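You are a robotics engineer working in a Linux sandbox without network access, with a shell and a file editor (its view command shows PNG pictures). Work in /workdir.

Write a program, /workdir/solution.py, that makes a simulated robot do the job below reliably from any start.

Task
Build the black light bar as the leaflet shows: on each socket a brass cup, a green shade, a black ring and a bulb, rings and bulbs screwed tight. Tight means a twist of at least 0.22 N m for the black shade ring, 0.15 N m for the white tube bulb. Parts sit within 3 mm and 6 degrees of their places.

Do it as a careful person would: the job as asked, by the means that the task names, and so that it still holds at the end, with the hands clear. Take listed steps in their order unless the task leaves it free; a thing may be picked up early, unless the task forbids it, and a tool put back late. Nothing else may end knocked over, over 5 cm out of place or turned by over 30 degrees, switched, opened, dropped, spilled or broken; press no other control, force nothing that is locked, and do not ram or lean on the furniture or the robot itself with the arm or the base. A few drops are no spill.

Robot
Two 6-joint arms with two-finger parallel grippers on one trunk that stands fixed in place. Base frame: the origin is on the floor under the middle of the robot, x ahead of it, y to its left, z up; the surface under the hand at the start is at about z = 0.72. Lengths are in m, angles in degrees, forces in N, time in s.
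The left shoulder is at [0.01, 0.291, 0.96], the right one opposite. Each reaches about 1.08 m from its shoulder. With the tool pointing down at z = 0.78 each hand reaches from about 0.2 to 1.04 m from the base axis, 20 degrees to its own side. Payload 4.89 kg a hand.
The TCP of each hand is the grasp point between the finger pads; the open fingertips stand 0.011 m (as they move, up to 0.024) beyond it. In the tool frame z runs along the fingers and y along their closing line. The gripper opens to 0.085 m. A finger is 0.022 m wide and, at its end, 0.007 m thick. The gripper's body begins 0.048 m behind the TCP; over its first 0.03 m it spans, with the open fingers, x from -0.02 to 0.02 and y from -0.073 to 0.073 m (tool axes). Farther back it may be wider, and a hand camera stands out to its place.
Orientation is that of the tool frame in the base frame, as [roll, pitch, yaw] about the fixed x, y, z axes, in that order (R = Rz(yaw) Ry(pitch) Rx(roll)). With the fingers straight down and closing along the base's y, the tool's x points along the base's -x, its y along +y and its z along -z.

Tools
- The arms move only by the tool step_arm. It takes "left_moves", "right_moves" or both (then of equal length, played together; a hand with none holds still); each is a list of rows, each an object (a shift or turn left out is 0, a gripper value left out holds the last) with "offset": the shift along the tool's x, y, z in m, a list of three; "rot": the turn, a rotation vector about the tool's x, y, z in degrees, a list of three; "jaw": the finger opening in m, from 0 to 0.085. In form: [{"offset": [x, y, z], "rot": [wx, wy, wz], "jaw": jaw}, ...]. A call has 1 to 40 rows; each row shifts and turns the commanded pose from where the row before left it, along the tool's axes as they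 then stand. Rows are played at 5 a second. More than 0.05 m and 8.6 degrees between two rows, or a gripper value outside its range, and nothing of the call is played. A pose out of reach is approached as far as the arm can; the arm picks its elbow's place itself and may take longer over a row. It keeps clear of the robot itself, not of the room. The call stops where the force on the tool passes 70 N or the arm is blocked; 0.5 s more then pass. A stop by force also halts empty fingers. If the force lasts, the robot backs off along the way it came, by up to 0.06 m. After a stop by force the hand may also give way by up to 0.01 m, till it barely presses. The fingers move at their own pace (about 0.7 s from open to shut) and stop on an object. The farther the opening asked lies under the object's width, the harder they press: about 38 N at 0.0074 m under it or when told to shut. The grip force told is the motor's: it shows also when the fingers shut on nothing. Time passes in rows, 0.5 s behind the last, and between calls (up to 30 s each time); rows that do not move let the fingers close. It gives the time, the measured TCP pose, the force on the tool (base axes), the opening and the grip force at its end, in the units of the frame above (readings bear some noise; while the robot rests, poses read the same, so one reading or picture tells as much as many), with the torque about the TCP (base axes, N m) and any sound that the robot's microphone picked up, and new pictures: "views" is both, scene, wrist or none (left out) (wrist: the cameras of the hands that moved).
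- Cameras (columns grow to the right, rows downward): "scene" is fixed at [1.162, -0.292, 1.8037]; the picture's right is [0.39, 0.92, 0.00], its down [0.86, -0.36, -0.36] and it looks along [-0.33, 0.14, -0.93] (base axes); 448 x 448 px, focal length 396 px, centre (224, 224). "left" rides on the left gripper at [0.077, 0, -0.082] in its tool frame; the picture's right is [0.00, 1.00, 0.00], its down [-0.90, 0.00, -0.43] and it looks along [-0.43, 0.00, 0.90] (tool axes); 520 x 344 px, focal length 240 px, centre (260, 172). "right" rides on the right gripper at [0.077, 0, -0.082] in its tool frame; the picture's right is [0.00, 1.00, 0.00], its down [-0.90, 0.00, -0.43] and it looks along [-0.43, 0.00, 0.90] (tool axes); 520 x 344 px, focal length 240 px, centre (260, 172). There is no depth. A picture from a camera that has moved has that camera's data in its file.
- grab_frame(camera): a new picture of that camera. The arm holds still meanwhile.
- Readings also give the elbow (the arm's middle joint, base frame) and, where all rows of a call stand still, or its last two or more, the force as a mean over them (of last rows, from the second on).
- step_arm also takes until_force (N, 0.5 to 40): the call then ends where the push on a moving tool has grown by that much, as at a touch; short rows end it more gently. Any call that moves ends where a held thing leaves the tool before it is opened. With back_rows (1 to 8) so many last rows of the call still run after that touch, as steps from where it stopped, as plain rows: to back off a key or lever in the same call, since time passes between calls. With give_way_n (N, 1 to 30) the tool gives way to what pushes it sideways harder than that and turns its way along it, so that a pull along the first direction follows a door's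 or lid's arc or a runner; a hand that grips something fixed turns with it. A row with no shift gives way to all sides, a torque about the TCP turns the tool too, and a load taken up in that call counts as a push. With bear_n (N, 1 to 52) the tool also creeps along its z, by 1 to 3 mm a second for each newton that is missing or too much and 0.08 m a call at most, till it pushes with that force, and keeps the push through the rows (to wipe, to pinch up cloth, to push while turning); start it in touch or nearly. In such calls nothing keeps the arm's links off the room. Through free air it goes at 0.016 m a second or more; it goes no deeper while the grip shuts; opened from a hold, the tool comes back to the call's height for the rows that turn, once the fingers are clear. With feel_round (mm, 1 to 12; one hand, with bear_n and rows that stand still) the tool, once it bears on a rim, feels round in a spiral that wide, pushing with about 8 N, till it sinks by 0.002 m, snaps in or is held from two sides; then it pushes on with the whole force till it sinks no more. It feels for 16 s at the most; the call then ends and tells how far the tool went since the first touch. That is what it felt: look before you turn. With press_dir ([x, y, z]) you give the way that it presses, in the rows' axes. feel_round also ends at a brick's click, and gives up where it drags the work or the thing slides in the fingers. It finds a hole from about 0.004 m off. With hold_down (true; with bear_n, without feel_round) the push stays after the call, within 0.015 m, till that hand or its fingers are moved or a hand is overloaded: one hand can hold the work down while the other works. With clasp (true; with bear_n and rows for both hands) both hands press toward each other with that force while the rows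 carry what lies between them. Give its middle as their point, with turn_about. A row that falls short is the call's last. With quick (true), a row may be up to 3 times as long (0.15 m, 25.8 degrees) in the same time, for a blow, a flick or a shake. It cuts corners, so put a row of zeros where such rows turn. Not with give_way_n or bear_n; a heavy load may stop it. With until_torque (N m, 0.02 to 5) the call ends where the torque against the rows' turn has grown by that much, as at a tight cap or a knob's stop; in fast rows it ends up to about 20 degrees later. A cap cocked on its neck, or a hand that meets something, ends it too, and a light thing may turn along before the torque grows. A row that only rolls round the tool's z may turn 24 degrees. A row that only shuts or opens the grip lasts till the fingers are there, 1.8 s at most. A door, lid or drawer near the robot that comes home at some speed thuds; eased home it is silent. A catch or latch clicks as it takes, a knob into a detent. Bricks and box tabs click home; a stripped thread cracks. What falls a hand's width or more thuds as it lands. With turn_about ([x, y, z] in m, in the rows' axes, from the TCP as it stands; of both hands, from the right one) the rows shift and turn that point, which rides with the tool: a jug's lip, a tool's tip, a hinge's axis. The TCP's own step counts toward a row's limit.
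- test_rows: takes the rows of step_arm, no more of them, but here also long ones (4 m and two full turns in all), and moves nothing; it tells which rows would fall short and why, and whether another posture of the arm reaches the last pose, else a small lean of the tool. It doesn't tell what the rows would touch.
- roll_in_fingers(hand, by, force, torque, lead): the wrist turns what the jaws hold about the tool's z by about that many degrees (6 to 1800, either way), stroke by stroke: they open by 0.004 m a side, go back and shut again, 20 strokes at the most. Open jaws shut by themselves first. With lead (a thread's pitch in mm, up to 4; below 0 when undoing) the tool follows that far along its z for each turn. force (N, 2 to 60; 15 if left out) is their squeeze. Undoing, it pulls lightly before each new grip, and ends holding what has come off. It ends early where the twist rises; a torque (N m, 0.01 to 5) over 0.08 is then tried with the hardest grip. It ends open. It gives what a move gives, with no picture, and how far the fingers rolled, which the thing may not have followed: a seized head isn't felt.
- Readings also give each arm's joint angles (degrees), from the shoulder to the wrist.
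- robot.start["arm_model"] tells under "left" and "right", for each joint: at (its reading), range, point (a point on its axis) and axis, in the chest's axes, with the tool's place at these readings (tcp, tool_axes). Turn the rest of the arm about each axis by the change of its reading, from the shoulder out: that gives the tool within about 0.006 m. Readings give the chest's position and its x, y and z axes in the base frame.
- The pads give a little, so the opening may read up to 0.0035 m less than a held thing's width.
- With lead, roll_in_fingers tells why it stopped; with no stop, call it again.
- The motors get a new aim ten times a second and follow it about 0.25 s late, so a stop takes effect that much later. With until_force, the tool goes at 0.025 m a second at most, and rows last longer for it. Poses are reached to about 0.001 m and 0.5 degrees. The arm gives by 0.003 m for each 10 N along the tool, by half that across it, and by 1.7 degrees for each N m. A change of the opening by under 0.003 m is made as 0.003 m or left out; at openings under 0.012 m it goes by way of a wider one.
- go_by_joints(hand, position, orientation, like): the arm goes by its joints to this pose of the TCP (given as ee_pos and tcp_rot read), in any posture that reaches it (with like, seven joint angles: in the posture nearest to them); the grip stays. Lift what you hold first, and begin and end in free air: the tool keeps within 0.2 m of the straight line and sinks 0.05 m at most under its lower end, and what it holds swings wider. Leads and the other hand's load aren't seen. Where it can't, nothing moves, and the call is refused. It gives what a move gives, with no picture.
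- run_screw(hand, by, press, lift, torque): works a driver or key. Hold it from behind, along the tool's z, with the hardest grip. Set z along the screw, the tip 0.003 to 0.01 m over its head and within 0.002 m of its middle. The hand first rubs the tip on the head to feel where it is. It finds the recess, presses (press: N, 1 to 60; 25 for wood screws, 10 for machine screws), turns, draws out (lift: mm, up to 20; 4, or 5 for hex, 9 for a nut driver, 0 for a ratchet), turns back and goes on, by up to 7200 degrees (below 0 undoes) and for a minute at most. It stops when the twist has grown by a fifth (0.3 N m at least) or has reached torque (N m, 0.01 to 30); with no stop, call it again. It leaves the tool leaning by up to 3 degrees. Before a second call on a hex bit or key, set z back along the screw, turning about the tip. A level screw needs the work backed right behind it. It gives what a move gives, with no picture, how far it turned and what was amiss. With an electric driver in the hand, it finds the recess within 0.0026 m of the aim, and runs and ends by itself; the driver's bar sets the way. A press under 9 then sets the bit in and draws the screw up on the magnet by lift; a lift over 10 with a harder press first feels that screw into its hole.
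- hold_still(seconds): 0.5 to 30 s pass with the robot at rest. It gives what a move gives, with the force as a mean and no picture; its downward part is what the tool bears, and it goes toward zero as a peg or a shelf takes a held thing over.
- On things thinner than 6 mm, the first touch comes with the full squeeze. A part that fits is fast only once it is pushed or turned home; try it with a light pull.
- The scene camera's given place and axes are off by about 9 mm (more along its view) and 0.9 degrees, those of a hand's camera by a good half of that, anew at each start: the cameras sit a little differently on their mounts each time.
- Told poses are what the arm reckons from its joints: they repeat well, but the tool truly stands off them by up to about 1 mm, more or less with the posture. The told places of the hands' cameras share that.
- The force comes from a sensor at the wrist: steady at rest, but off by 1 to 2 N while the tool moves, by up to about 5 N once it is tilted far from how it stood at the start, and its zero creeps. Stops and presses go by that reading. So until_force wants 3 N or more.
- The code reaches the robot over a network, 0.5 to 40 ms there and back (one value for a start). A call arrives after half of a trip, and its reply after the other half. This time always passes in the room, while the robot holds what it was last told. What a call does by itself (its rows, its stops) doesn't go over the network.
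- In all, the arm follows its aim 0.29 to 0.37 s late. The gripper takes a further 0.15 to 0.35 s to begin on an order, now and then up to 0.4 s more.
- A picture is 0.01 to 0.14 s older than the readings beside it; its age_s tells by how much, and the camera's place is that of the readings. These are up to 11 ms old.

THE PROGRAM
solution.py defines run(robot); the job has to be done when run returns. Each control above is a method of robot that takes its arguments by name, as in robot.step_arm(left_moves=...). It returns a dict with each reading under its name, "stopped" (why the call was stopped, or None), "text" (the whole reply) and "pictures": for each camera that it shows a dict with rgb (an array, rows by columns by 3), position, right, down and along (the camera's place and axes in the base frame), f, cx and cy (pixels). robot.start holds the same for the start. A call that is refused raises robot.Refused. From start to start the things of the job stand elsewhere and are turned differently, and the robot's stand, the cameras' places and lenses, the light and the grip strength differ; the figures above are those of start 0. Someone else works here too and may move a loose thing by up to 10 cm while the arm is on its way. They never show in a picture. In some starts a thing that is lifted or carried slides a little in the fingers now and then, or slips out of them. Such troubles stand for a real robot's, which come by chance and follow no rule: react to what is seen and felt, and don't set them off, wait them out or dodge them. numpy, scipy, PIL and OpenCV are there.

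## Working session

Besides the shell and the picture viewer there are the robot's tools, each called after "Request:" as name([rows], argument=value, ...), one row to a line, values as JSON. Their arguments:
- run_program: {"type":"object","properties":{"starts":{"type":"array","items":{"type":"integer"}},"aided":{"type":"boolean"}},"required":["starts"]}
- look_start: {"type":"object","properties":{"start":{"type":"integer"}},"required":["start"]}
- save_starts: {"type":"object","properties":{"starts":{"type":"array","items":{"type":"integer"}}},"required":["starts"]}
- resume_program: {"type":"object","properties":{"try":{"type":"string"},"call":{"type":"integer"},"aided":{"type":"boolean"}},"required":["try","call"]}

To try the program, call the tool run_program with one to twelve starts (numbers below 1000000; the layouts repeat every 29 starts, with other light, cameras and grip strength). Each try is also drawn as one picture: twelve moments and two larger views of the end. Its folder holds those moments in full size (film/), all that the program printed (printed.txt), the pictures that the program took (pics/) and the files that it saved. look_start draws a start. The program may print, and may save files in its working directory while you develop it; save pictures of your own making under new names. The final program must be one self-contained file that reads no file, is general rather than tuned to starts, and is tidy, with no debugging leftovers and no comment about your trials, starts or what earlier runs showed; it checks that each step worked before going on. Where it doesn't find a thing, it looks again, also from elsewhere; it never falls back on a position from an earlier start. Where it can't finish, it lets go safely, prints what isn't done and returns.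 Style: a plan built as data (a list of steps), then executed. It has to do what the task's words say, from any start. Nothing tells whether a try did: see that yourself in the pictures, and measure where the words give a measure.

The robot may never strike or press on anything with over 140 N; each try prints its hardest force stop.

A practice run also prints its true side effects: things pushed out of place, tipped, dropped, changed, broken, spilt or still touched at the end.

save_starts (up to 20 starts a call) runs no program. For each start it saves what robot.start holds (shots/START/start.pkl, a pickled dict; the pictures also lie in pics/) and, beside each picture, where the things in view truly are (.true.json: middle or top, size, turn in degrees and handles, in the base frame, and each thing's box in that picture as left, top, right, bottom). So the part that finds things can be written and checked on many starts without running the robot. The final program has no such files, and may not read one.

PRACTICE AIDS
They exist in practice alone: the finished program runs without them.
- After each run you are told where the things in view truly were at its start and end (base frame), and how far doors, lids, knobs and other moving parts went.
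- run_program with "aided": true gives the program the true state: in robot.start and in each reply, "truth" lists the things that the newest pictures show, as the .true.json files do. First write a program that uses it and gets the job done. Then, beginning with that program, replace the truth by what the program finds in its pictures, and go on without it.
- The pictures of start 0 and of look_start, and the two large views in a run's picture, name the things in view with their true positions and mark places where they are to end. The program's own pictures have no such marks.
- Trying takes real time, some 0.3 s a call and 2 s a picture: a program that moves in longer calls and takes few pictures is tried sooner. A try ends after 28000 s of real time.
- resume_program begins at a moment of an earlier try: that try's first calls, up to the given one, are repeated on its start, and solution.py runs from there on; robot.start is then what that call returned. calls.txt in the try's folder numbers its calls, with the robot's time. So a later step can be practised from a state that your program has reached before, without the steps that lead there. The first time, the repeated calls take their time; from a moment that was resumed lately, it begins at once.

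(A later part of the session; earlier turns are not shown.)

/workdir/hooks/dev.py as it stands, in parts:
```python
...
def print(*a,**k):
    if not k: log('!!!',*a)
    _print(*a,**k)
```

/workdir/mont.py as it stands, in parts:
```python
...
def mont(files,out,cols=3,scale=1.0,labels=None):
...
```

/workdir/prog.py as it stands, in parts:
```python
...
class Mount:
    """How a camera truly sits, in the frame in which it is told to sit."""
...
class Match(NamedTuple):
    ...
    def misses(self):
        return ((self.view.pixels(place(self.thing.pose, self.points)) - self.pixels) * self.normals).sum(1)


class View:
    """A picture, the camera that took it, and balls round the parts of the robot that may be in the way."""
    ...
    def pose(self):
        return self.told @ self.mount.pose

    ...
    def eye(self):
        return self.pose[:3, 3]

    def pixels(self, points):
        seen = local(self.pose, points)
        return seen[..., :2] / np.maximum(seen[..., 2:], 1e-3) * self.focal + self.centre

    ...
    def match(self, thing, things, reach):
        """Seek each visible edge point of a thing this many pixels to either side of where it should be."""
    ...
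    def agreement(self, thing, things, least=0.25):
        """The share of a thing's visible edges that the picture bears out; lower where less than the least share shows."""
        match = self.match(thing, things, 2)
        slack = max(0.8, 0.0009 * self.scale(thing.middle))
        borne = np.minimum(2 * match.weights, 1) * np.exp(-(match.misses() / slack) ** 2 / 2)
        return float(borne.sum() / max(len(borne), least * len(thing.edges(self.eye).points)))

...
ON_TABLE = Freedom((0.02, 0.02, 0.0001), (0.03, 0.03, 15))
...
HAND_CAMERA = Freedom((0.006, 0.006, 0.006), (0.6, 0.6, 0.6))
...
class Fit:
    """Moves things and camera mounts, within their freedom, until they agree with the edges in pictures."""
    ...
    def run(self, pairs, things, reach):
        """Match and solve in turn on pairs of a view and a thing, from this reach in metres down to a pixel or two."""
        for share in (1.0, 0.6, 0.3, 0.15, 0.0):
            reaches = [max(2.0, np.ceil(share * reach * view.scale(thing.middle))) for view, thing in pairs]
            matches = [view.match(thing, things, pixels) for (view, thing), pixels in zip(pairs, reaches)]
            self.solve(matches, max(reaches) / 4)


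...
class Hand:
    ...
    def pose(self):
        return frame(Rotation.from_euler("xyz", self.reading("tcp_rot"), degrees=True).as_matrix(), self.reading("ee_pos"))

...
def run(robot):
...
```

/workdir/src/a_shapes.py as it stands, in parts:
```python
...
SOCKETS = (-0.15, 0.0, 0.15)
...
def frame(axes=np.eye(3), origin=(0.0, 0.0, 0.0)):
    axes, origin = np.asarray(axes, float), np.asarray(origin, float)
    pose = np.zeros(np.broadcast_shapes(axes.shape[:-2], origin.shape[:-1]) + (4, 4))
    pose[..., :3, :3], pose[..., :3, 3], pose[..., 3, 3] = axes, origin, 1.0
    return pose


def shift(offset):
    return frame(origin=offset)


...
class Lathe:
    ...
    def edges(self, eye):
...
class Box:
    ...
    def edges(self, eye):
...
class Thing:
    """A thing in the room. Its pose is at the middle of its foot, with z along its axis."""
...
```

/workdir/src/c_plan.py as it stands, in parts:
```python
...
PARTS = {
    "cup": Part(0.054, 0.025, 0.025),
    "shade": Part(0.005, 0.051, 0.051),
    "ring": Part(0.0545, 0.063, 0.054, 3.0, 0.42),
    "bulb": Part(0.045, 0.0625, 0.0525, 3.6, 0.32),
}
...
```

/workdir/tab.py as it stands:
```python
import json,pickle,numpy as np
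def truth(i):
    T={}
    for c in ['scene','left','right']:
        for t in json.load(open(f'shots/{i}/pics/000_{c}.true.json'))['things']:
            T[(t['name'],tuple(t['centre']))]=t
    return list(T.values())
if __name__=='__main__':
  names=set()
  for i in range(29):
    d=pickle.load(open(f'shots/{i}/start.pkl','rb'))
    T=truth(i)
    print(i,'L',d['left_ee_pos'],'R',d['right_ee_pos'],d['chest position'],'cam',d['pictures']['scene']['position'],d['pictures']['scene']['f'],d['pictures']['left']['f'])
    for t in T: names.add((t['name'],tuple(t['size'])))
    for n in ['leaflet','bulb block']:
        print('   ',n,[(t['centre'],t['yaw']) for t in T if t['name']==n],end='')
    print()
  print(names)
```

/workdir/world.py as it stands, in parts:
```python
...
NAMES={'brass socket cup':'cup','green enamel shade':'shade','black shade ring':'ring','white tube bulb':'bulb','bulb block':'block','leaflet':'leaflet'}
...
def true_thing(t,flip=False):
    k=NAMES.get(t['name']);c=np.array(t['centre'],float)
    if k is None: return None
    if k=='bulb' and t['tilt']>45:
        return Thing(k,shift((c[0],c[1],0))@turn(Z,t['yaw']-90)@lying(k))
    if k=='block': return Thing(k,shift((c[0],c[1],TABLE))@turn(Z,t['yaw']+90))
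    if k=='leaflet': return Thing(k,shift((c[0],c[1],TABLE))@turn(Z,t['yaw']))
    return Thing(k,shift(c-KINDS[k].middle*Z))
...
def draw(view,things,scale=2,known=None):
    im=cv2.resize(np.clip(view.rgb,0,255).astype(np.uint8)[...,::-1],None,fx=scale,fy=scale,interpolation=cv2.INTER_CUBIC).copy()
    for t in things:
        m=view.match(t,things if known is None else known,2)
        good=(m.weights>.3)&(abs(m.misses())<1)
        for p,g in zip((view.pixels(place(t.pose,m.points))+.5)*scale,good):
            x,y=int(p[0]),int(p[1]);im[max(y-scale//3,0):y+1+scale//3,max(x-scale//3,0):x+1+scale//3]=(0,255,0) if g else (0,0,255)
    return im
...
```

```bash
cd /workdir && cat runs/016_start14/log.txt | cut -c1-260
```

```text
[0 0s/0] move the arms out of the view
[4 12s/4] find the bar and the parts
[7 14s/16]     bar [ 0.8109 -0.0985  0.757 ] 0.90 -
[7 14s/16]     leaflet [ 0.4461 -0.0787  0.853 ] 0.96 -
[7 14s/16]     block [0.7414 0.2027 0.732 ] 0.86 -
[7 14s/16]     shade [ 0.6681 -0.1009  0.742 ] 0.84 [11.1 13.1 -0. ] tilt 0/0
[7 14s/16]     shade [ 0.6453 -0.2587  0.742 ] 0.82 [11.3 13.3 -0. ] tilt 0/0
[7 14s/16]     shade [0.6599 0.063  0.742 ] 0.77 [10.9 13.  -0. ] tilt 0/0
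[7 14s/16]     bulb [0.5643 0.2675 0.742 ] 0.81 [12.3 14.5 -0. ] tilt 93/93
[7 14s/16]     bulb [0.9038 0.2046 0.742 ] 0.76 [11.8 13.6 -0. ] tilt 93/93
[7 14s/16]     bulb [0.7181 0.3453 0.742 ] 0.75 [13.1 14.3 -0. ] tilt 93/93
[7 14s/16]     cup [ 0.6949 -0.4199  0.733 ] 0.85 [ 9.9 13.1 -0. ] tilt 0/0
[7 14s/16]     cup [ 0.8873 -0.3979  0.733 ] 0.85 [ 9.3 12.1 -0. ] tilt 0/0
[7 14s/16]     cup [ 0.8536 -0.515   0.733 ] 0.84 [ 9.6 13.  -0. ] tilt 0/0
[7 14s/16]     ring [ 0.7797 -0.4185  0.728 ] 0.79 [ 9.7 13.5  0. ] tilt 0/0
[7 14s/16]     ring [ 0.9174 -0.181   0.728 ] 0.70 [20.4  9.  -0. ] tilt 0/0
[7 14s/16]     ring [ 0.5592 -0.5074  0.728 ] 0.63 [11.2 14.6 -0. ] tilt 0/0
[7 14s/16]    table [(np.float64(-0.185), True), (np.float64(0.495), True)] [(np.float64(-0.505), True), (np.float64(0.8), False)] [(np.float64(-1.137), np.float64(2.0)), (np.float64(0.916), np.float64(0.1)), (np.float64(1.086), np.float64(0.3))]
[7 14s/16]    mount [ 0.0287 -0.1493 -1.9604] [-0.1479  0.6177 -0.5091]
[7 14s/16]    mount [0. 0. 0.] [0. 0. 0.]
[7 14s/16]    mount [0. 0. 0.] [0. 0. 0.]
[7 14s/16] calibrate the cameras
[34 135s/82]     bar [ 0.7997 -0.1099  0.7569] 0.90 -
[34 135s/82]     leaflet [ 0.4351 -0.0868  0.853 ] 0.97 -
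[34 135s/82]     block [0.733  0.1917 0.732 ] 0.86 -
[34 135s/82]     shade [ 0.6568 -0.111   0.742 ] 0.84 [-0.2  3.  -0. ] tilt 0/0
[34 135s/82]     shade [ 0.6325 -0.2687  0.742 ] 0.82 [-1.5  3.3 -0. ] tilt 0/0
[34 135s/82]     shade [0.6501 0.0528 0.742 ] 0.77 [ 1.1  2.8 -0. ] tilt 0/0
[34 135s/82]     bulb [0.5566 0.2581 0.742 ] 0.81 [ 4.6  5.1 -0. ] tilt 93/93
[34 135s/82]     bulb [0.8953 0.1922 0.742 ] 0.76 [ 3.3  1.2 -0. ] tilt 93/93
[34 135s/82]     bulb [0.7109 0.3344 0.742 ] 0.75 [ 5.9  3.4 -0. ] tilt 93/93
[34 135s/82]     cup [ 0.6806 -0.4305  0.733 ] 0.85 [-4.4  2.5 -0. ] tilt 0/0
[34 135s/82]     cup [ 0.8733 -0.4101  0.733 ] 0.85 [-4.7 -0.1 -0. ] tilt 0/0
[34 135s/82]     cup [ 0.8385 -0.527   0.733 ] 0.84 [-5.5  1.  -0. ] tilt 0/0
[34 135s/82]     ring [ 0.7655 -0.4299  0.728 ] 0.77 [-4.5  2.1  0. ] tilt 0/0
[34 135s/82]     ring [ 0.9052 -0.1935  0.728 ] 0.70 [ 8.2 -3.5 -0. ] tilt 0/0
[34 135s/82]     ring [ 0.544 -0.517  0.728] 0.64 [-4.  5. -0.] tilt 0/0
[34 135s/82]    table [(np.float64(-0.185), True), (np.float64(0.495), True)] [(np.float64(-0.495), True), (np.float64(0.8), False)] [(np.float64(-1.138), np.float64(2.0)), (np.float64(0.905), np.float64(0.1)), (np.float64(1.075), np.float64(0.3))]
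[34 135s/82]    mount [ -7.8696 -11.8499   3.1261] [-0.047   0.7206 -0.0104]
[34 135s/82]    mount [ 3.1241 -3.7599 -8.831 ] [ 0.147  -0.0905  0.8917]
[34 135s/82]    mount [-1.6624 -7.3994 -3.746 ] [0.2498 0.4594 0.3124]
[34 135s/82] put a cup on socket 1
[34 135s/83]   move cup [ 0.6806 -0.4305  0.733 ] right cost 0.2 pitch 0 open 0.070 socket 0
[38 146s/86]     refit cup True 0.84 [ 0.6848 -0.4325  0.733 ] [-0.2  0.5 -0. ] tilt 0/0
[38 146s/86]     refit ring True 0.81 [ 0.7692 -0.4323  0.728 ] [-0.8 -0.3 -0. ] tilt 0/0
[41 154s/89]     grip 0.0533
[44 163s/93]     hold cup 0.88 slide [-1.2729  0.5546  2.4313] 0.8deg err [ 1.2  0.3 -1.9] tilt 1/0
[44 163s/94]     bar 0.73 [ 0.8011 -0.1088  0.757 ] 89.17
[47 168s/97]     step_arm {'until_force': 6} stopped in row 6 (right hand): the force on the tool changed by as much as was asked; the commanded pose now lies on the row's line, as far along as the tool got [0.7979, -0.2591, 0.8205] [-179.9, -0.8, 179.0] F [0.
[48 176s/103]     step_arm {'bear_n': 8, 'feel_round': 5} stopped in row 5 (right hand): it sank and bears again, or is held from two sides; the commanded pose is now the measured one [0.8009, -0.2599, 0.7708] [179.7, -0.5, 178.8] F [-0.3, -0.8, 1.0] jaw 0.053
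[48 176s/103]     insert True [ 3.0773 -0.5741 -1.945 ] [-0.3 -0.8  1. ]
[51 183s/106]     seating cup [0.2803 0.0253 5.5022] [-2.1  1.2 -0.1] tilt 0/0
[51 183s/106] put a cup on socket 2
[51 183s/106]   move cup [ 0.8733 -0.4101  0.733 ] right cost 0.2 pitch 0 open 0.070 socket 1
[54 189s/108]     refit cup True 0.89 [ 0.8775 -0.4092  0.733 ] [-0.5  0.8 -0. ] tilt 0/0
[54 189s/108]     refit cup True 0.78 [ 0.8424 -0.5267  0.733 ] [-1.6  1.3 -0. ] tilt 0/0
[54 189s/109]     refit ring True 0.58 [ 0.7686 -0.4305  0.728 ] [-1.4  1.5 -0. ] tilt 0/0
[57 197s/112]     grip 0.0528
[60 207s/118]     hold cup 0.79 slide [-0.7722  0.9922  1.5814] 0.3deg err [ 0.9  0.9 -1.5] tilt 0/1
[60 207s/119]     bar 0.73 [ 0.799  -0.1089  0.7569] 89.42
[63 212s/123]     step_arm {'until_force': 6} stopped in row 6 (right hand): the force on the tool changed by as much as was asked; the commanded pose now lies on the row's line, as far along as the tool got [0.7981, -0.1098, 0.817] [179.8, -0.1, -168.5] F [0.
[64 219s/128]     step_arm {'bear_n': 8, 'feel_round': 5} stopped in row 5 (right hand): it sank and bears again, or is held from two sides; the commanded pose is now the measured one [0.8001, -0.1089, 0.77] [179.8, -0.2, -168.3] F [0.9, -0.7, 1.2] jaw 0.0523 
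[64 219s/128]     insert True [ 1.6541  1.1702 -1.9023] [ 0.9 -0.7  1.2]
[67 226s/131]     seating cup [0.4756 0.0247 3.7903] [-1.   0.1 -0.1] tilt 0/0
[67 226s/131] put a cup on socket 3
[67 226s/131]   move cup [ 0.8424 -0.5267  0.733 ] right cost 1.5 pitch 21 open 0.070 socket 2
[70 235s/134]     refit cup True 0.83 [ 0.8444 -0.5271  0.733 ] [ 0.4  0.9 -0. ] tilt 0/0
[73 244s/137]     grip 0.0528
[76 257s/146]     hold cup 0.93 slide [-1.7114  0.6904  2.2704] 0.3deg err [ 1.6  1.5 -1. ] tilt 0/0
[76 257s/146]     bar 0.83 [ 0.7965 -0.1098  0.757 ] 89.17
[79 263s/149]     step_arm {'until_force': 6} stopped in row 7 (right hand): the force on the tool changed by as much as was asked; the commanded pose now lies on the row's line, as far along as the tool got [0.7951, 0.0384, 0.8192] [-179.7, 21.3, -156.9] F [-
[80 269s/154]     step_arm {'bear_n': 8, 'feel_round': 5} stopped in row 5 (right hand): it sank and bears again, or is held from two sides; the commanded pose is now the measured one [0.7975, 0.0385, 0.7728] [-179.8, 20.7, -156.9] F [-0.5, -0.4, 2.1] jaw 0.05
[80 269s/154]     insert True [ 2.8765  0.6978 -1.7785] [-0.5 -0.4  2.1]
[83 276s/156]     seating cup [0.5061 0.0242 9.6659] [-1.4  0.2  0.1] tilt 0/0
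[83 276s/156] move the parts that the shades would shut in
[83 276s/157] put a shade on socket 1
[83 276s/158]   move shade [0.6501 0.0528 0.742 ] right cost 0.0 pitch 0 open 0.021 socket 0
[86 284s/161]     refit shade True 0.81 [ 0.6549 -0.1127  0.742 ] [-2.1  1.3 -0. ] tilt 0/0
[86 284s/161]     refit shade True 0.75 [0.6491 0.0514 0.742 ] [0.1 1.4 0. ] tilt 0/0
[89 293s/164]     grip 0.0031
[92 303s/170]     hold shade 0.77 slide [-0.6802 -2.056  -1.486 ] 0.7deg err [-0.9 -1.2  1.9] tilt 0/0
[92 303s/170]     bar 0.30 [ 0.7965 -0.1098  0.757 ] 89.17
[92 303s/170] !!! Trouble with 'put a shade on socket 1': the socket is not where it was.
[94 306s/172]     hold shade 0.81 slide [-1.257  -1.1635 -0.4298] 0.4deg err [-0.2 -0.2  0.6] tilt 0/0
[97 318s/179]     step_arm {'until_force': 5} stopped in row 8 (right hand): the force on the tool changed by as much as was asked; the commanded pose now lies on the row's line, as far along as the tool got [0.8486, -0.4287, 0.7719] [179.7, -0.3, 108.0] F [-0
[102 331s/183]     bar 0.78 [ 0.7991 -0.1106  0.757 ] 89.48
[102 331s/183]     refit shade True 0.84 [ 0.6568 -0.1109  0.742 ] [-0.2  3.1 -0. ] tilt 0/0
[102 331s/183]     refit shade True 0.83 [ 0.6325 -0.2686  0.742 ] [-1.5  3.4 -0. ] tilt 0/0
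[102 331s/183]     refit shade True 0.68 [ 0.9012 -0.4107  0.742 ] [-4.8  0.3 -0. ] tilt 0/0
[102 331s/183]     refit bulb True 0.80 [0.5558 0.2578 0.742 ] [ 3.8  4.8 -0. ] tilt 93/93
[102 331s/183]     refit bulb True 0.76 [0.895  0.1918 0.742 ] [ 3.   0.8 -0. ] tilt 93/93
[102 331s/183]     refit bulb True 0.75 [0.7105 0.3344 0.742 ] [ 5.5  3.4 -0. ] tilt 93/93
[102 331s/183]     refit ring True 0.79 [ 0.7655 -0.4299  0.728 ] [-4.5  2.1 -0. ] tilt 0/0
[102 331s/184]     refit ring True 0.70 [ 0.9053 -0.1934  0.728 ] [ 8.3 -3.4 -0. ] tilt 0/0
[102 331s/184]     refit ring True 0.63 [ 0.5445 -0.5167  0.728 ] [-3.5  5.3 -0. ] tilt 0/0
[102 331s/185]   move shade [ 0.6325 -0.2686  0.742 ] right cost 0.0 pitch 0 open 0.021 socket 0
[104 338s/187]     refit shade True 0.74 [ 0.6574 -0.1134  0.742 ] [ 0.4  0.6 -0. ] tilt 0/0
[104 338s/187]     refit shade True 0.74 [ 0.6326 -0.2716  0.742 ] [-1.4  0.4 -0. ] tilt 0/0
[107 346s/190]     grip 0.0043
[110 355s/195]     hold shade 0.79 slide [2.0155 1.195  0.5338] 0.8deg err [-1.  -0.3 -0.3] tilt 1/0
[110 355s/195]     bar 0.75 [ 0.8005 -0.1089  0.757 ] 89.30
[113 362s/199]     insert True [ 0.7763  0.3268 -0.5824] [-1.2 -0.8  3.4]
[116 369s/202]     seating shade [0.8012 0.0511 0.3947] [-1.3  0.1 -0.1] tilt 0/0
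[116 369s/202] put a shade on socket 2
[116 369s/202]   move shade [ 0.9012 -0.4107  0.742 ] right cost 0.0 pitch 0 open 0.021 socket 1
[119 375s/204]     refit shade True 0.75 [ 0.9048 -0.4106  0.742 ] [-1.2  0.4  0. ] tilt 0/0
[122 383s/207]     grip 0.0053
[126 394s/214]     hold shade 0.64 slide [0.5748 0.8334 1.6911] 0.8deg err [-0.4 -0.7 -1. ] tilt 1/0
[126 394s/214]     bar 0.79 [ 0.7988 -0.1089  0.757 ] 89.41
[129 400s/218]     step_arm {'until_force': 6} stopped in row 7 (right hand): the force on the tool changed by as much as was asked; the commanded pose now lies on the row's line, as far along as the tool got [0.7814, -0.0509, 0.8437] [-179.4, -0.6, -162.3] F 
[130 419s/234]     insert True [-2.7738 -3.9111 -2.0634] [0.1 1.4 7.4]
[133 426s/237]     seating shade [0.7233 0.0514 0.2672] [-2.2  2.1  0. ] tilt 0/0
[133 426s/237] put a shade on socket 3
[133 426s/237]   move shade [ 0.6574 -0.1134  0.742 ] right cost 0.0 pitch 0 open 0.021 socket 2
[136 432s/239]     refit shade True 0.77 [ 0.6568 -0.1128  0.742 ] [-0.2  1.2 -0. ] tilt 0/0
[139 442s/242]     grip 0.0031
[143 453s/249]     hold shade 0.35 slide [-0.9605 -5.464   0.3662] 0.3deg err [ 3.8 -3.3  0.8] tilt 0/0
[143 453s/249]     bar 0.67 [ 0.797  -0.1091  0.757 ] 89.21
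[146 459s/254]     step_arm {'until_force': 6} stopped in row 5 (right hand): the force on the tool changed by as much as was asked; the commanded pose now lies on the row's line, as far along as the tool got [0.8145, -0.0127, 0.8462] [179.4, -0.1, -162.7] F [
[147 476s/272]     insert False [-6.091   6.8538 22.3216] [-1.2 -3.5  9. ]
[150 481s/277]     hold shade 0.33 slide [-0.9605 -5.464   0.3662] 0.3deg err [ 2.6 -3.9 -0. ] tilt 0/0
[150 481s/277]     bar 0.73 [ 0.7961 -0.1095  0.757 ] 88.87
[153 487s/282]     step_arm {'until_force': 6} stopped in row 5 (right hand): the force on the tool changed by as much as was asked; the commanded pose now lies on the row's line, as far along as the tool got [0.8154, -0.0136, 0.8463] [179.6, 0.0, -162.8] F [-
[154 503s/299]     step_arm {'bear_n': 8, 'feel_round': 5} stopped in row 5 (right hand): it sank and bears again, or is held from two sides; the commanded pose is now the measured one [0.8179, -0.0179, 0.8231] [179.6, -0.4, -164.2] F [-1.1, -0.4, 1.7] jaw 0.0
[154 503s/299]     insert True [ 3.283  -4.9142 -0.6726] [-1.1 -0.4  1.7]
[157 510s/302]     seating shade [0.7866 0.0514 0.2435] [-0.9  0.5  0.1] tilt 0/0
[157 510s/302] put a ring on socket 1
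[157 510s/305]   move ring [ 0.9053 -0.1934  0.728 ] right cost 1.4 pitch 0 open 0.070 socket 0
[161 525s/310]     refit ring False 0.43 [ 0.9053 -0.1934  0.728 ] [ 8.3 -3.4 -0. ] tilt 0/0
[161 525s/310] !!! Trouble with 'put a ring on socket 1': a ring is no longer where it was.
[165 541s/316]     bar 0.79 [ 0.7988 -0.1105  0.757 ] 89.32
[165 541s/316]     refit bulb True 0.80 [0.5558 0.2578 0.742 ] [ 3.8  4.8 -0. ] tilt 93/93
[165 541s/316]     refit bulb True 0.74 [0.895  0.1917 0.742 ] [ 3.   0.7 -0. ] tilt 93/93
[165 541s/316]     refit bulb True 0.75 [0.7104 0.3344 0.742 ] [ 5.4  3.4 -0. ] tilt 93/93
[165 541s/316]     refit ring True 0.81 [ 0.7655 -0.4299  0.728 ] [-4.5  2.1 -0. ] tilt 0/0
[165 541s/316]     refit ring True 0.63 [ 0.5446 -0.5168  0.728 ] [-3.4  5.2 -0. ] tilt 0/0
[165 541s/323]   move ring [ 0.5446 -0.5168  0.728 ] right cost 1.5 pitch 14 open 0.070 socket 0
[168 556s/328]     refit ring True 0.88 [ 0.548  -0.5208  0.728 ] [-0.   1.2 -0. ] tilt 0/0
[171 564s/331]     grip 0.0535
[174 575s/339]     hold ring 0.85 slide [-1.1561  0.7881  1.6596] 0.8deg err [ 1.   0.5 -0.9] tilt 1/0
[174 575s/339]     bar 0.73 [ 0.8011 -0.109   0.757 ] 89.33
[177 581s/343]     step_arm {'until_force': 6} stopped in row 7 (right hand): the force on the tool changed by as much as was asked; the commanded pose now lies on the row's line, as far along as the tool got [0.7953, -0.26, 0.809] [-179.9, 13.1, 179.3] F [-0.
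[177 581s/343]     insert True [-0.0572 -0.3592 -0.6543] [-0.4 -0.4  1.5]
[180 586s/345]     seating ring [0.8094 0.0613 1.9361] [ 0.3  1.  -0.1] tilt 0/0
[180 586s/345] screw the ring on socket 1 tight
[183 593s/348]     bar 0.58 [ 0.7997 -0.1097  0.757 ] 89.66
[186 673s/400]     roll_in_fingers {'hand': 'right', 'by': 1260, 'force': 18, 'torque': 0.42, 'lead': 3.0} the twist at the wrist rose to the torque asked for [0.7987, -0.2606, 0.8027] [-179.6, 0.1, 106.5] F [-0.1, -0.3, 0.5] jaw 0.0665 {'fingers rolled': 1055
[188 677s/402]     seating ring [0.7928 0.054  6.7469] [ 0.8  0.3 -0.1] tilt 0/0
[188 677s/402] put a ring on socket 2
[188 677s/403]   move ring [ 0.7655 -0.4299  0.728 ] right cost 0.7 pitch 0 open 0.070 socket 1
[192 686s/406]     refit ring True 0.64 [ 0.769  -0.4316  0.728 ] [-1.   0.4  0. ] tilt 0/0
[195 696s/409]     grip 0.0545
[199 707s/416]     hold ring 0.82 slide [-0.7332  0.532   0.5703] 1.4deg err [-0.6 -0.1 -1.2] tilt 2/0
[199 707s/416]     bar 0.77 [ 0.7984 -0.1091  0.757 ] 89.18
[202 713s/420]     step_arm {'until_force': 6} stopped in row 7 (right hand): the force on the tool changed by as much as was asked; the commanded pose now lies on the row's line, as far along as the tool got [0.7983, -0.1101, 0.8059] [179.9, -1.2, -162.9] F [
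[202 713s/420]     insert True [ 0.0192 -0.3441 -1.0191] [ 0.  -0.8  1.7]
[205 719s/422]     seating ring [0.7645 0.0603 3.1691] [-0.6  0.9  0. ] tilt 0/0
[205 719s/422] screw the ring on socket 2 tight
[207 724s/424]     bar 0.65 [ 0.7986 -0.1097  0.757 ] 89.23
[210 803s/479]     roll_in_fingers {'hand': 'right', 'by': 1260, 'force': 18, 'torque': 0.42, 'lead': 3.0} the twist at the wrist rose to the torque asked for [0.7985, -0.1098, 0.8019] [-180.0, 0.0, 118.4] F [0.2, 0.0, 0.3] jaw 0.0665 {'fingers rolled': 1055.0
[212 807s/480]     seating ring [0.7661 0.0535 7.079 ] [-0.4  0.2  0. ] tilt 0/0
[212 807s/480] put a ring on socket 3
[212 807s/481] !!! Trouble with 'put a ring on socket 3': no ring can be reached.
[216 820s/485]     bar 0.82 [ 0.7975 -0.1098  0.757 ] 89.31
[216 820s/485]     refit bulb True 0.80 [0.5558 0.2578 0.742 ] [ 3.8  4.8 -0. ] tilt 93/93
[216 820s/485]     refit bulb True 0.74 [0.8951 0.1917 0.742 ] [ 3.1  0.7 -0. ] tilt 93/93
[216 820s/485]     refit bulb True 0.75 [0.7104 0.3344 0.742 ] [ 5.4  3.4 -0. ] tilt 93/93
[216 820s/485]     refit ring True 0.69 [0.6767 0.4562 0.747 ] [-122.3  566.2  -35. ] tilt 90/0
[216 820s/486] !!! Trouble with 'put a ring on socket 3': no ring can be reached.
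[218 822s/487]     bar 0.82 [ 0.7975 -0.1098  0.757 ] 89.33
[218 822s/487]     refit bulb True 0.80 [0.5558 0.2578 0.742 ] [ 3.8  4.8 -0. ] tilt 93/93
[218 822s/487]     refit bulb True 0.74 [0.895  0.1917 0.742 ] [ 3.   0.7 -0. ] tilt 93/93
[218 822s/487]     refit bulb True 0.75 [0.7105 0.3344 0.742 ] [ 5.5  3.4 -0. ] tilt 93/93
[218 822s/487]     refit ring True 0.68 [0.6764 0.4566 0.747 ] [-122.6  566.6  -35. ] tilt 90/0
[218 822s/488] !!! Trouble with 'put a ring on socket 3': no ring can be reached.
[220 825s/489]     bar 0.82 [ 0.7975 -0.1098  0.757 ] 89.32
[220 825s/489]     refit bulb True 0.80 [0.5558 0.2578 0.742 ] [ 3.8  4.8 -0. ] tilt 93/93
[220 825s/489]     refit bulb True 0.74 [0.895  0.1917 0.742 ] [ 3.   0.7 -0. ] tilt 93/93
[220 825s/489]     refit bulb True 0.75 [0.7105 0.3345 0.742 ] [ 5.5  3.5 -0. ] tilt 93/93
[220 825s/489]     refit ring True 0.70 [0.6768 0.4561 0.747 ] [-122.2  566.1  -35. ] tilt 90/0
[220 825s/490] !!! Trouble with 'put a ring on socket 3': no ring can be reached.
[222 828s/491]     bar 0.82 [ 0.7975 -0.1098  0.757 ] 89.33
[222 828s/491]     refit bulb True 0.80 [0.5558 0.2578 0.742 ] [ 3.8  4.8 -0. ] tilt 93/93
[222 828s/491]     refit bulb True 0.74 [0.8951 0.1917 0.742 ] [ 3.1  0.7 -0. ] tilt 93/93
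[222 828s/491]     refit bulb True 0.75 [0.7104 0.3345 0.742 ] [ 5.4  3.5 -0. ] tilt 93/93
[222 828s/491]     refit ring True 0.69 [0.6767 0.4565 0.747 ] [-122.3  566.5  -35. ] tilt 90/0
[222 828s/491] !!! Trouble with 'put a ring on socket 3': no ring can be reached.
[223 830s/492] !!! Not done: put a ring on socket 3; screw the ring on socket 3 tight; put a bulb on socket 1; screw the bulb on socket 1 tight; put a bulb on socket 2; screw the bulb on socket 2 tight; put a bulb on socket 3; screw the bulb on socket 3 tight;
```

View /workdir/runs/016_start14/film.png

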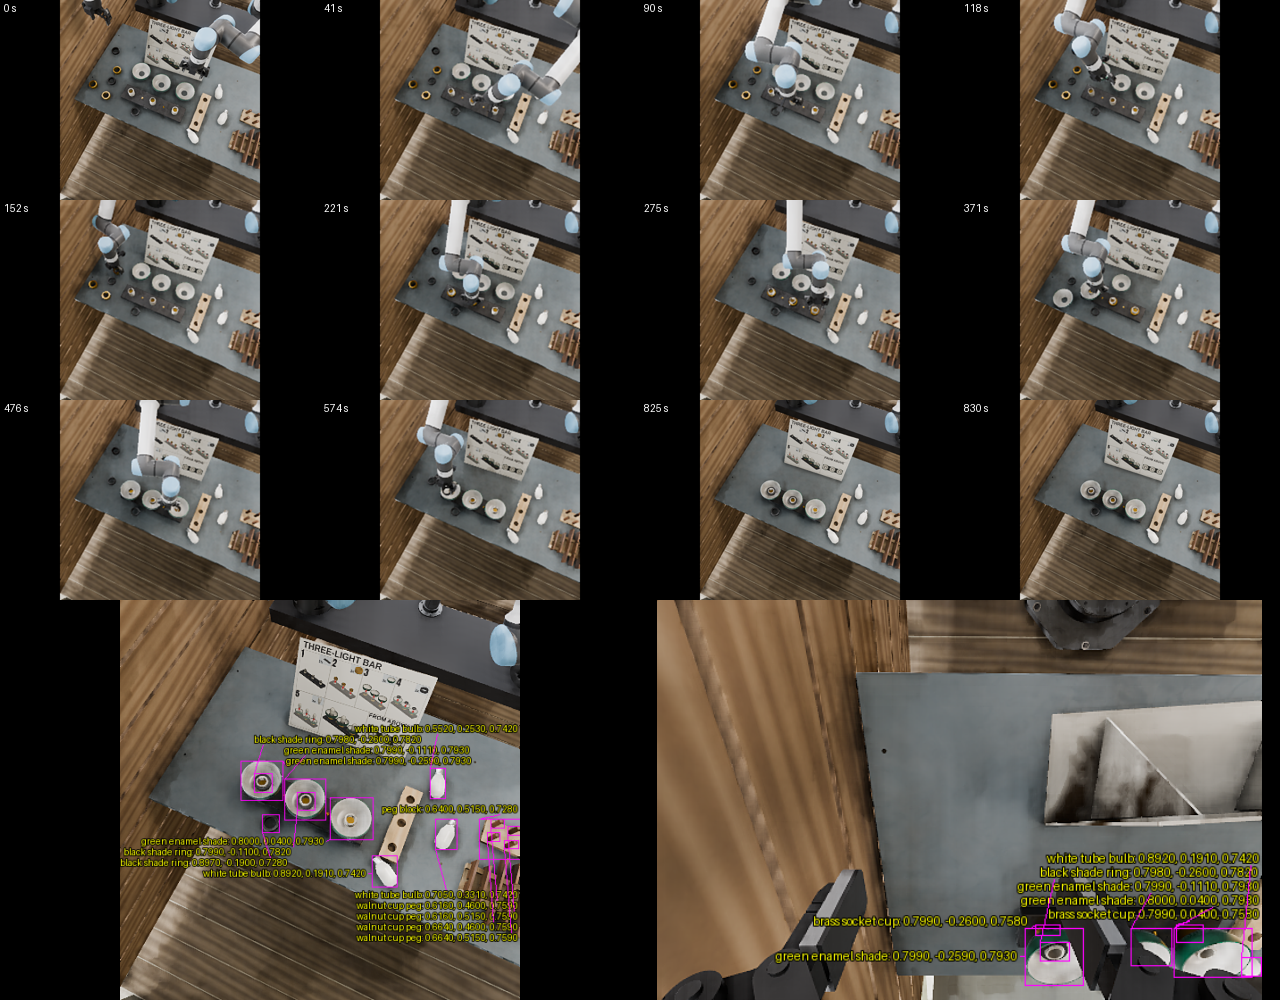

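```bash
cd /workdir && cat world.py && cat mont.py && ls runs/016_start14/ | head -80 && python3 -c "
import pickle
d=pickle.load(open('runs/016_start14/view0161.pkl','rb'))
print(d['truth'][:3])"
```

```text
# offline helpers: rooms from the truth
import pickle,numpy as np
from prog import *
from tab import truth
np.set_printoptions(precision=4,suppress=True,linewidth=200)
NAMES={'brass socket cup':'cup','green enamel shade':'shade','black shade ring':'ring','white tube bulb':'bulb','bulb block':'block','leaflet':'leaflet'}
FLIP=(6,11,12,19,27)
def true_thing(t,flip=False):
    k=NAMES.get(t['name']);c=np.array(t['centre'],float)
    if k is None: return None
    if k=='bulb' and t['tilt']>45:
        return Thing(k,shift((c[0],c[1],0))@turn(Z,t['yaw']-90)@lying(k))
    if k=='block': return Thing(k,shift((c[0],c[1],TABLE))@turn(Z,t['yaw']+90))
    if k=='leaflet': return Thing(k,shift((c[0],c[1],TABLE))@turn(Z,t['yaw']))
    return Thing(k,shift(c-KINDS[k].middle*Z))
def true_room(i):
    d=pickle.load(open(f'/workdir/shots/{i}/start.pkl','rb'))
    arms=[Arm(s,np.array(d['arm_model'][s]['point'][0] if isinstance(d['arm_model'][s],dict) and 'point' in d['arm_model'][s] else d['arm_model'][s]['joints'][0]['point'])+d['chest position']) for s in ('left','right')]
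    room=Room(arms);T=truth(i)
    room.things=[x for x in (true_thing(t) for t in T) if x]
    return room,T,d
if __name__=='__main__':
    d=pickle.load(open('shots/0/start.pkl','rb'));print(d.keys());print(d['arm_model']['left'])
    for i in range(29):
        T=truth(i);print(i,[(t['name'],t['centre'],t['yaw']) for t in T if t['name'] not in NAMES or t['name'] in('bulb block','leaflet')],len([t for t in T if NAMES.get(t['name']) in PARTS]))
BAR={}
def true_bar(i,T):
    for t in T:
        if t['name']=='black light bar': return np.array(t['centre'][:2]),t['yaw']
    b=[t for t in T if t['name']=='bulb block'][0]['centre']
    return np.array({1:(.85,-.21),17:(.85,-.11),23:(.8,-.11)}.get(i,(b[0]+.07,b[1]-.3))),90
def full_room(i):
    d=pickle.load(open(f'/workdir/shots/{i}/start.pkl','rb'))
    arms=[Arm(s,np.array(d['arm_model'][s]['point'][0])+d['chest position']) for s in ('left','right')]
    room=Room(arms);T=truth(i)
    room.things=[x for x in (true_thing(t) for t in T) if x]
    c,yaw=true_bar(i,T)
    bar=Thing('bar',shift((*c,TABLE))@turn(Z,yaw));room.things.append(bar)
    room.bounds=[Box((.5,2,2),bar.pose@shift((-.53-.5,0,0))),Box((.5,2,.1),bar.pose@shift((.55+.5,0,0))),Box((.5,2,.3),bar.pose@shift((.74+.5,0,0)))]
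    g=np.stack(np.meshgrid(np.arange(-.43,.48,.02),np.arange(-.12,.46,.02),[0]),-1).reshape(-1,3)
    room.spots=place(bar.pose,g)*(1,1,0)
    return room
def why(room,arm,tool,hand,without=()):
    q=arm.joints(tool)
    if not arm.in_range(q): return f'range {np.round(q)}'
    c,r,own=arm.balls(q,hand);res=[(own,'own',-1),]
    def add(d,name): k=int(np.argmin(d));res.append((d[k],name,k-19))
    add(c[:,2]-TABLE-r,'table')
    for n,b in enumerate(room.bounds): add(b.distance(c)-r,f'bound{n}')
    for t in room.things:
        if t not in without: add(t.distance(c)-r,t.kind)
    res.sort(key=lambda x:x[0])
    return f'{np.round(q)} '+' '.join(f'{n}:{k}:{d*1000:.1f}' for d,n,k in res[:3])
def draw(view,things,scale=2,known=None):
    im=cv2.resize(np.clip(view.rgb,0,255).astype(np.uint8)[...,::-1],None,fx=scale,fy=scale,interpolation=cv2.INTER_CUBIC).copy()
    for t in things:
        m=view.match(t,things if known is None else known,2)
        good=(m.weights>.3)&(abs(m.misses())<1)
        for p,g in zip((view.pixels(place(t.pose,m.points))+.5)*scale,good):
            x,y=int(p[0]),int(p[1]);im[max(y-scale//3,0):y+1+scale//3,max(x-scale//3,0):x+1+scale//3]=(0,255,0) if g else (0,0,255)
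    return im
def arm_shields(room,d):
    cs,rs=[],[]
    for a in room.arms:
        p=frame(Rotation.from_euler('xyz',d[a.side+'_tcp_rot'],degrees=True).as_matrix(),d[a.side+'_ee_pos'])
        c,r,_=a.balls(a.joints(p),hand_balls(.085));cs.append(c);rs.append(r)
    return np.concatenate(cs),np.concatenate(rs)
import sys,cv2,numpy as np
def mont(files,out,cols=3,scale=1.0,labels=None):
    ims=[cv2.imread(f) if isinstance(f,str) else f for f in files]
    ims=[cv2.resize(i,None,fx=scale,fy=scale,interpolation=cv2.INTER_CUBIC) for i in ims]
    h=max(i.shape[0] for i in ims);w=max(i.shape[1] for i in ims)
    rows=(len(ims)+cols-1)//cols
    M=np.zeros((rows*h,cols*w,3),np.uint8)
    for k,i in enumerate(ims):
        i=i.copy()
        if labels: cv2.putText(i,str(labels[k]),(4,16),0,0.55,(0,255,255),2)
        M[k//cols*h:k//cols*h+i.shape[0],k%cols*w:k%cols*w+i.shape[1]]=i
    cv2.imwrite(out,M)
calls.txt
film
film.png
log.txt
pics
printed.txt
solution.py
view0005.pkl
view0006.pkl
view0007.pkl
view0010.pkl
view0012.pkl
view0014.pkl
view0016.pkl
view0018.pkl
view0020.pkl
view0023.pkl
view0025.pkl
view0027.pkl
view0029.pkl
view0031.pkl
view0033.pkl
view0038.pkl
view0044.pkl
view0051.pkl
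view0054.pkl
view0060.pkl
view0067.pkl
view0070.pkl
view0076.pkl
view0083.pkl
view0086.pkl
view0092.pkl
view0094.pkl
view0102.pkl
view0104.pkl
view0110.pkl
view0116.pkl
view0119.pkl
view0126.pkl
view0133.pkl
view0136.pkl
view0143.pkl
view0150.pkl
view0157.pkl
view0161.pkl
view0165.pkl
view0168.pkl
view0174.pkl
view0180.pkl
view0183.pkl
view0188.pkl
view0192.pkl
view0199.pkl
view0205.pkl
view0207.pkl
view0212.pkl
view0216.pkl
view0218.pkl
view0220.pkl
view0222.pkl
[{'name': 'brass socket cup', 'centre': [0.801, -0.26, 0.758], 'size': [0.054, 0.054, 0.026], 'yaw': 99.0, 'tilt': 0, 'foot_top_z': [0.745, 0.771]}, {'name': 'green enamel shade', 'centre': [0.8, -0.259, 0.793], 'size': [0.125, 0.125, 0.044], 'yaw': 88.0, 'tilt': 0, 'foot_top_z': [0.771, 0.815]}, {'name': 'brass socket cup', 'centre': [0.8, 0.04, 0.758], 'size': [0.054, 0.054, 0.026], 'yaw': -20.0, 'tilt': 0, 'foot_top_z': [0.745, 0.771]}]
```

```bash
cd /workdir && cat > vw.py <<'EOF'
# load pickled views of a run
import pickle,glob,sys,re
from world import *
from mont import mont
def rundir(r): return glob.glob(f'/workdir/runs/{int(r):03d}_*')[0]
def load(r,n,mount=None):
    d=pickle.load(open(f'{rundir(r)}/view{n:04d}.pkl','rb'))
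    v=View(d['picture'],mount or Mount(d['mount']),d['shields']);v.n=n;v.d=d
    v.things=[Thing(k,p,s) for k,p,s in d['things']]
    return v
def nums(r): return sorted(int(re.findall(r'(\d+)\.pkl',f)[0]) for f in glob.glob(f'{rundir(r)}/view*.pkl'))
def raw(v,scale=1): return cv2.resize(np.asarray(v.d['picture']['rgb'],np.uint8)[...,::-1],None,fx=scale,fy=scale,interpolation=cv2.INTER_CUBIC)
def crop(im,v,p,half,scale):
    c=((v.pixels(p)+.5)*scale).astype(int);h=half*scale
    return cv2.copyMakeBorder(im,h,h,h,h,cv2.BORDER_CONSTANT)[max(c[1],0):max(c[1],0)+2*h,max(c[0],0):max(c[0],0)+2*h]
if __name__=='__main__':
    r=sys.argv[1];ns=[int(a) for a in sys.argv[2:] if a.isdigit()];sc=2 if len(ns)<=2 else 1
    vs=[load(r,n) for n in ns]
    mont([raw(v,sc) if 'raw' in sys.argv else draw(v,v.things,sc) for v in vs],'v/a.png',1 if sc==2 else 3 if len(ns)>4 else 2,labels=ns)
EOF
OMP_NUM_THREADS=1 python3 vw.py 16 10 12 14 16 18 20 23 25 27 29 31 33 raw
```

```text
(no output)
```

View /workdir/v/a.png

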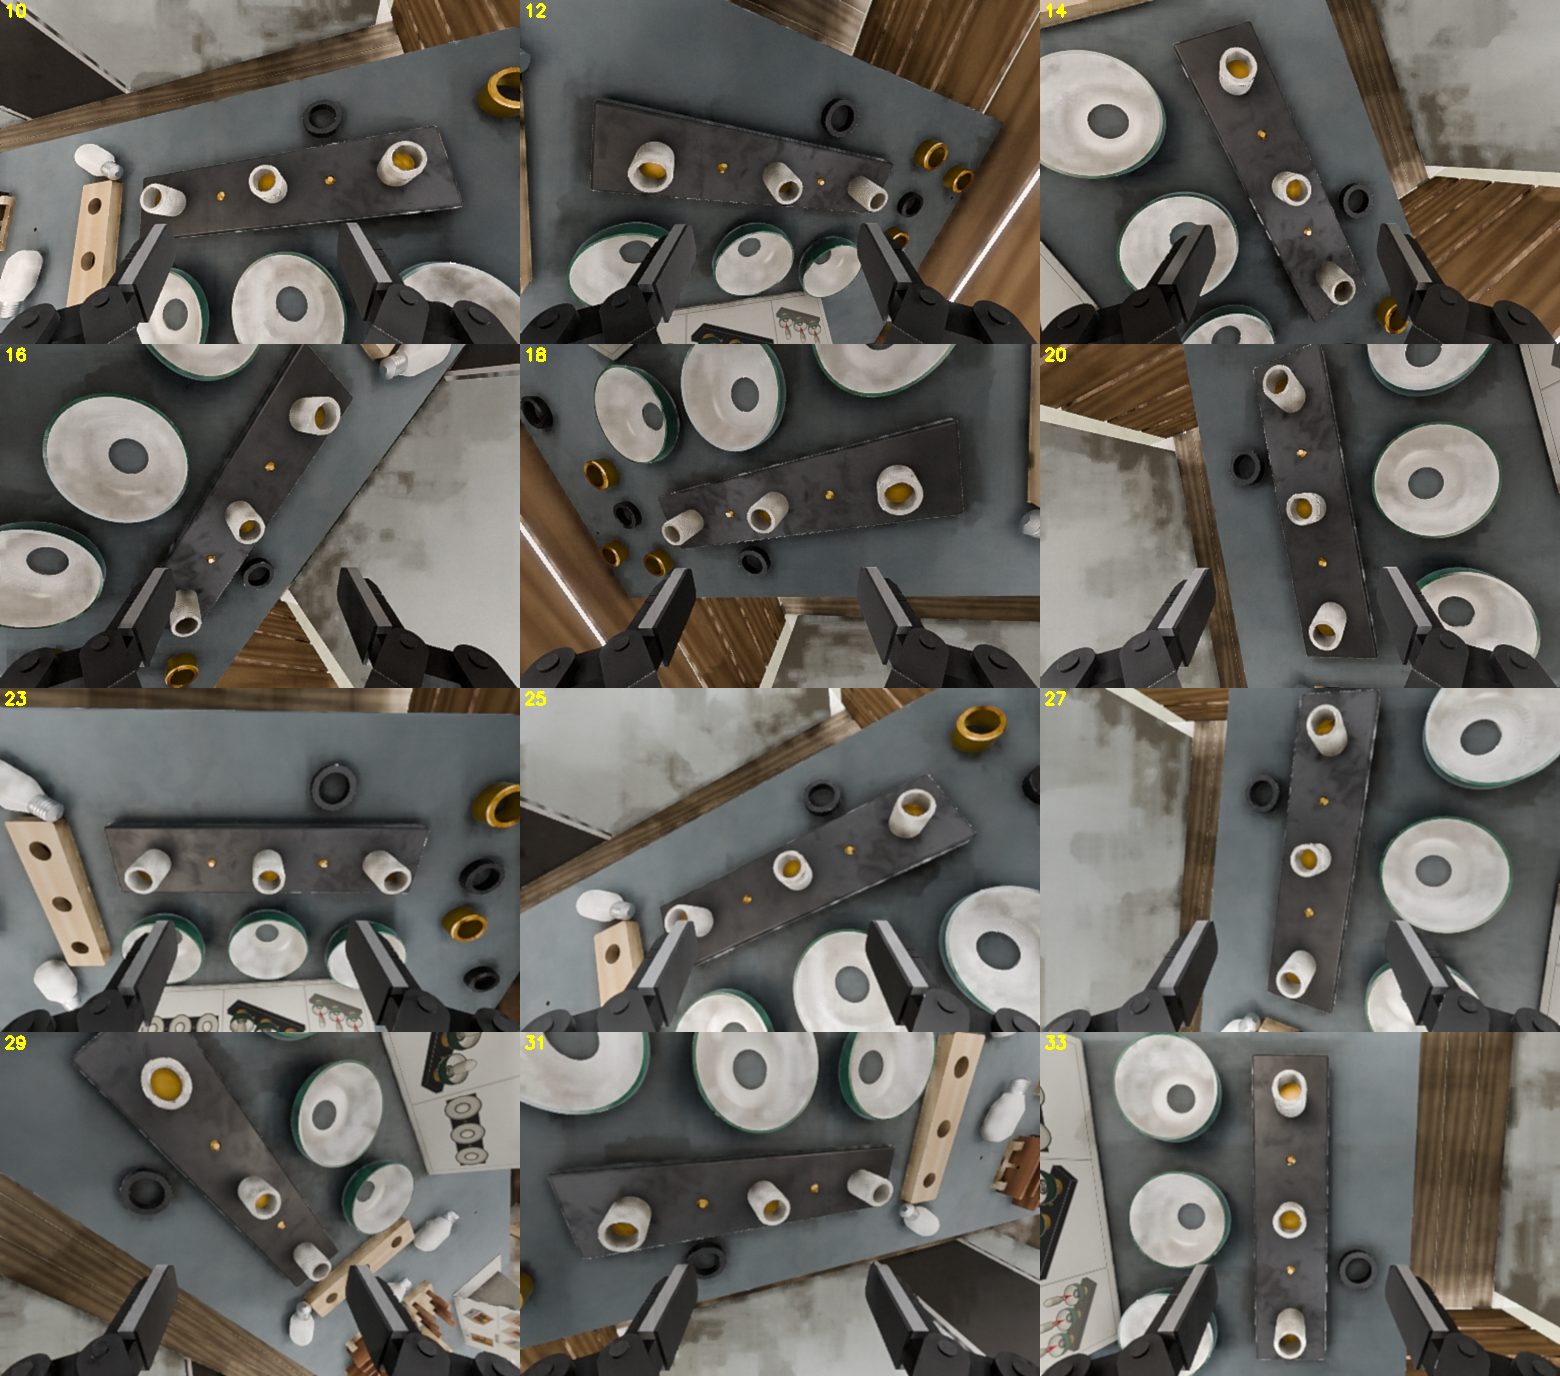

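```bash
cd /workdir && cat > t4.py <<'EOF'
from vw import *
from scipy.optimize import least_squares
r=int(sys.argv[1]) if len(sys.argv)>1 else 16
L=[10,12,14,16,18,20];R=[23,25,27,29,31,33]
ml,mr=Mount(np.eye(4)),Mount(np.eye(4))
ml.pose=frame(Rotation.from_rotvec([0.147,-0.0905,0.8917],degrees=True).as_matrix(),np.array([3.1241,-3.7599,-8.831])/1e3)
mr.pose=load(r,38).mount.pose
vs=[load(r,n,ml) for n in L]+[load(r,n,mr) for n in R]
things=load(r,38).things
bar=things[0]
for v in vs:
    out=[]
    for s in SOCKETS:
        t=Thing('socket',bar.pose@shift((s,0,0)));p0=t.pose[:3,3].copy()
        Fit({t:ON_TABLE}).run([(v,t)],[],.003)
        out.append(f'{np.round((t.pose[:3,3]-p0)[:2]*1000,1)} {v.agreement(t,[]):.2f}')
    print(v.n,v.focal,v.d['picture'].get('age_s'),*out)
# bundle with all things
parts=[t for t in things if t.kind in PARTS]
for t in parts:
    T=[x for v in vs for x in v.d['truth'] if NAMES.get(x['name'])==t.kind]
    x=min(T,key=lambda x:np.linalg.norm(np.array(x['centre'])-t.middle));t.true=np.array(x['centre']);t.pose=true_thing(x).pose
fit=Fit({**{t:ON_TABLE for t in [bar]+parts},ml:HAND_CAMERA,mr:HAND_CAMERA})
pairs=[(v,t) for v in vs for t in [bar]+parts if len(v.edges(t,things).points)>15]
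fit.run(pairs,things,.003)
for m in (ml,mr): print(m.pose[:3,3]*1000,Rotation.from_matrix(m.pose[:3,:3]).as_rotvec(degrees=True))
print(bar.middle,np.degrees(np.arctan2(*bar.pose[1::-1,0])))
for t in parts: print(t.kind,np.round((t.middle-t.true)*1000,1))
ms=[v.match(t,things,2) for v,t in pairs]
for k in ('bar','shade','cup','ring','bulb'):
    e=np.concatenate([m.misses()[m.weights>.5] for m in ms if m.thing.kind==k]);print(k,len(e),e.mean().round(2),e.std().round(2))
# per-view residual image shift
for v in vs:
    mm=[m for m in ms if m.view is v]
    N=np.concatenate([m.normals for m in mm]);e=np.concatenate([m.misses() for m in mm]);w=np.concatenate([m.weights for m in mm]);P=(np.concatenate([m.pixels for m in mm])-v.centre)/v.focal
    A=np.c_[N,(N*P).sum(1),(N*P).sum(1)*(P**2).sum(1),(N[:,::-1]*(1,-1)*P).sum(1)]
    print(v.n,len(e),np.round(np.linalg.lstsq(A*w[:,None],e*w,rcond=None)[0],2),np.round(np.linalg.lstsq(A[:,:2]*w[:,None],e*w,rcond=None)[0],2))
EOF
OMP_NUM_THREADS=1 python3 t4.py; cat start0/pics/000_left.json
```

```text
10 240.2 0.053 [-0.2 -0.1] 0.84 [-0.1 -0.9] 0.81 [-0.  -0.3] 0.83
12 240.2 0.057 [0.2 0.3] 0.87 [0.2 0.1] 0.82 [0.4 0.2] 0.78
14 240.2 0.052 [-0.  0.] 0.83 [ 0.3 -0.4] 0.81 [-0.1 -0.6] 0.77
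16 240.2 0.051 [-0.1 -0.1] 0.89 [-0.  -0.5] 0.82 [-0.2 -0.5] 0.76
18 240.2 0.026 [-0.2  0.1] 0.86 [-0.2 -0.3] 0.88 [-0.4 -0.3] 0.76
20 240.2 0.04 [-0.  0.] 0.85 [-0.2 -0.3] 0.77 [ 0.3 -0.5] 0.81
23 240.2 0.032 [0.5 0.5] 0.78 [0.4 0.7] 0.75 [0.3 0.2] 0.80
25 240.2 0.022 [0.2 0.3] 0.80 [-0.1 -0. ] 0.70 [-0.5  0.1] 0.73
27 240.2 0.045 [-0.1  0.6] 0.73 [-0.3  0.4] 0.74 [-0.1  0.6] 0.76
29 240.2 0.047 [0.  0.7] 0.52 [0.3 0.7] 0.72 [0.1 0.8] 0.81
31 240.2 0.046 [0.2 0.6] 0.75 [0.2 0.5] 0.73 [0.3 0.6] 0.73
33 240.2 0.033 [0.1 0.5] 0.75 [0.2 1. ] 0.76 [0.  0.1] 0.74
[ 2.3993 -3.6664 -8.8046] [0.1839 0.0486 0.646 ]
[-1.9885 -7.1058 -3.7323] [0.2905 0.4958 0.0787]
[ 0.7998 -0.1101  0.7569] 89.59640434396309
shade [-0.5  1.2  0. ]
shade [-1.3  1.3 -0.1]
shade [ 0.8  1.  -0. ]
bulb [1.9 4.  0. ]
bulb [ 3.3  2.5 -0. ]
bulb [3.2 3.6 0. ]
cup [-2.6  0.6  0. ]
cup [-2.4  0.   0. ]
cup [-3.1 -0.9  0. ]
ring [-2.5  0.8 -0. ]
ring [-1.  -0.6 -0. ]
ring [ 2.9 -4.4 -0. ]
bar 4533 -0.51 0.41
shade 3346 -0.19 0.79
cup 1160 0.45 0.65
ring 1440 0.06 0.59
bulb 1144 -0.06 0.65
10 1011 [-0.43 -0.08 -0.11  0.02 -0.22] [-0.4  -0.08]
12 1290 [-0.02  0.21 -0.13  0.4  -0.38] [0.02 0.15]
14 866 [-0.17 -0.26  0.6  -0.82 -0.04] [-0.2  -0.21]
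16 976 [ 0.35 -0.21  0.29 -0.06 -0.21] [ 0.31 -0.17]
18 1440 [ 0.13  0.09  0.13  0.14 -0.1 ] [0.05 0.11]
20 798 [ 0.03  0.32  0.28 -0.09 -0.25] [0.05 0.25]
23 1436 [ 0.21  0.16  0.02 -0.04  0.05] [0.2  0.17]
25 962 [ 0.11 -0.   -0.25  0.61  0.22] [0.17 0.01]
27 860 [-0.01 -0.33  0.09  0.    0.13] [ 0.01 -0.31]
29 1103 [ 0.03 -0.26 -0.21  1.25 -0.14] [ 0.08 -0.28]
31 1038 [-0.26  0.02  0.17 -0.41  0.07] [-0.25  0.03]
33 870 [-0.07  0.4   0.02  0.65  0.04] [-0.13  0.37]
{"position": [0.477, 0.0829, 1.0759], "right": [-0.0003, 1.0, -0.0002], "down": [0.903, 0.0004, 0.4296], "along": [0.4296, -0.0001, -0.903], "f": 240.2, "cx": 260.0, "cy": 172.0, "age_s": 0.018}
```

```bash
cd /workdir && OMP_NUM_THREADS=1 python3 vw.py 16 44 92 110 143 161 174 180 183 188
```

```text
(no output)
```

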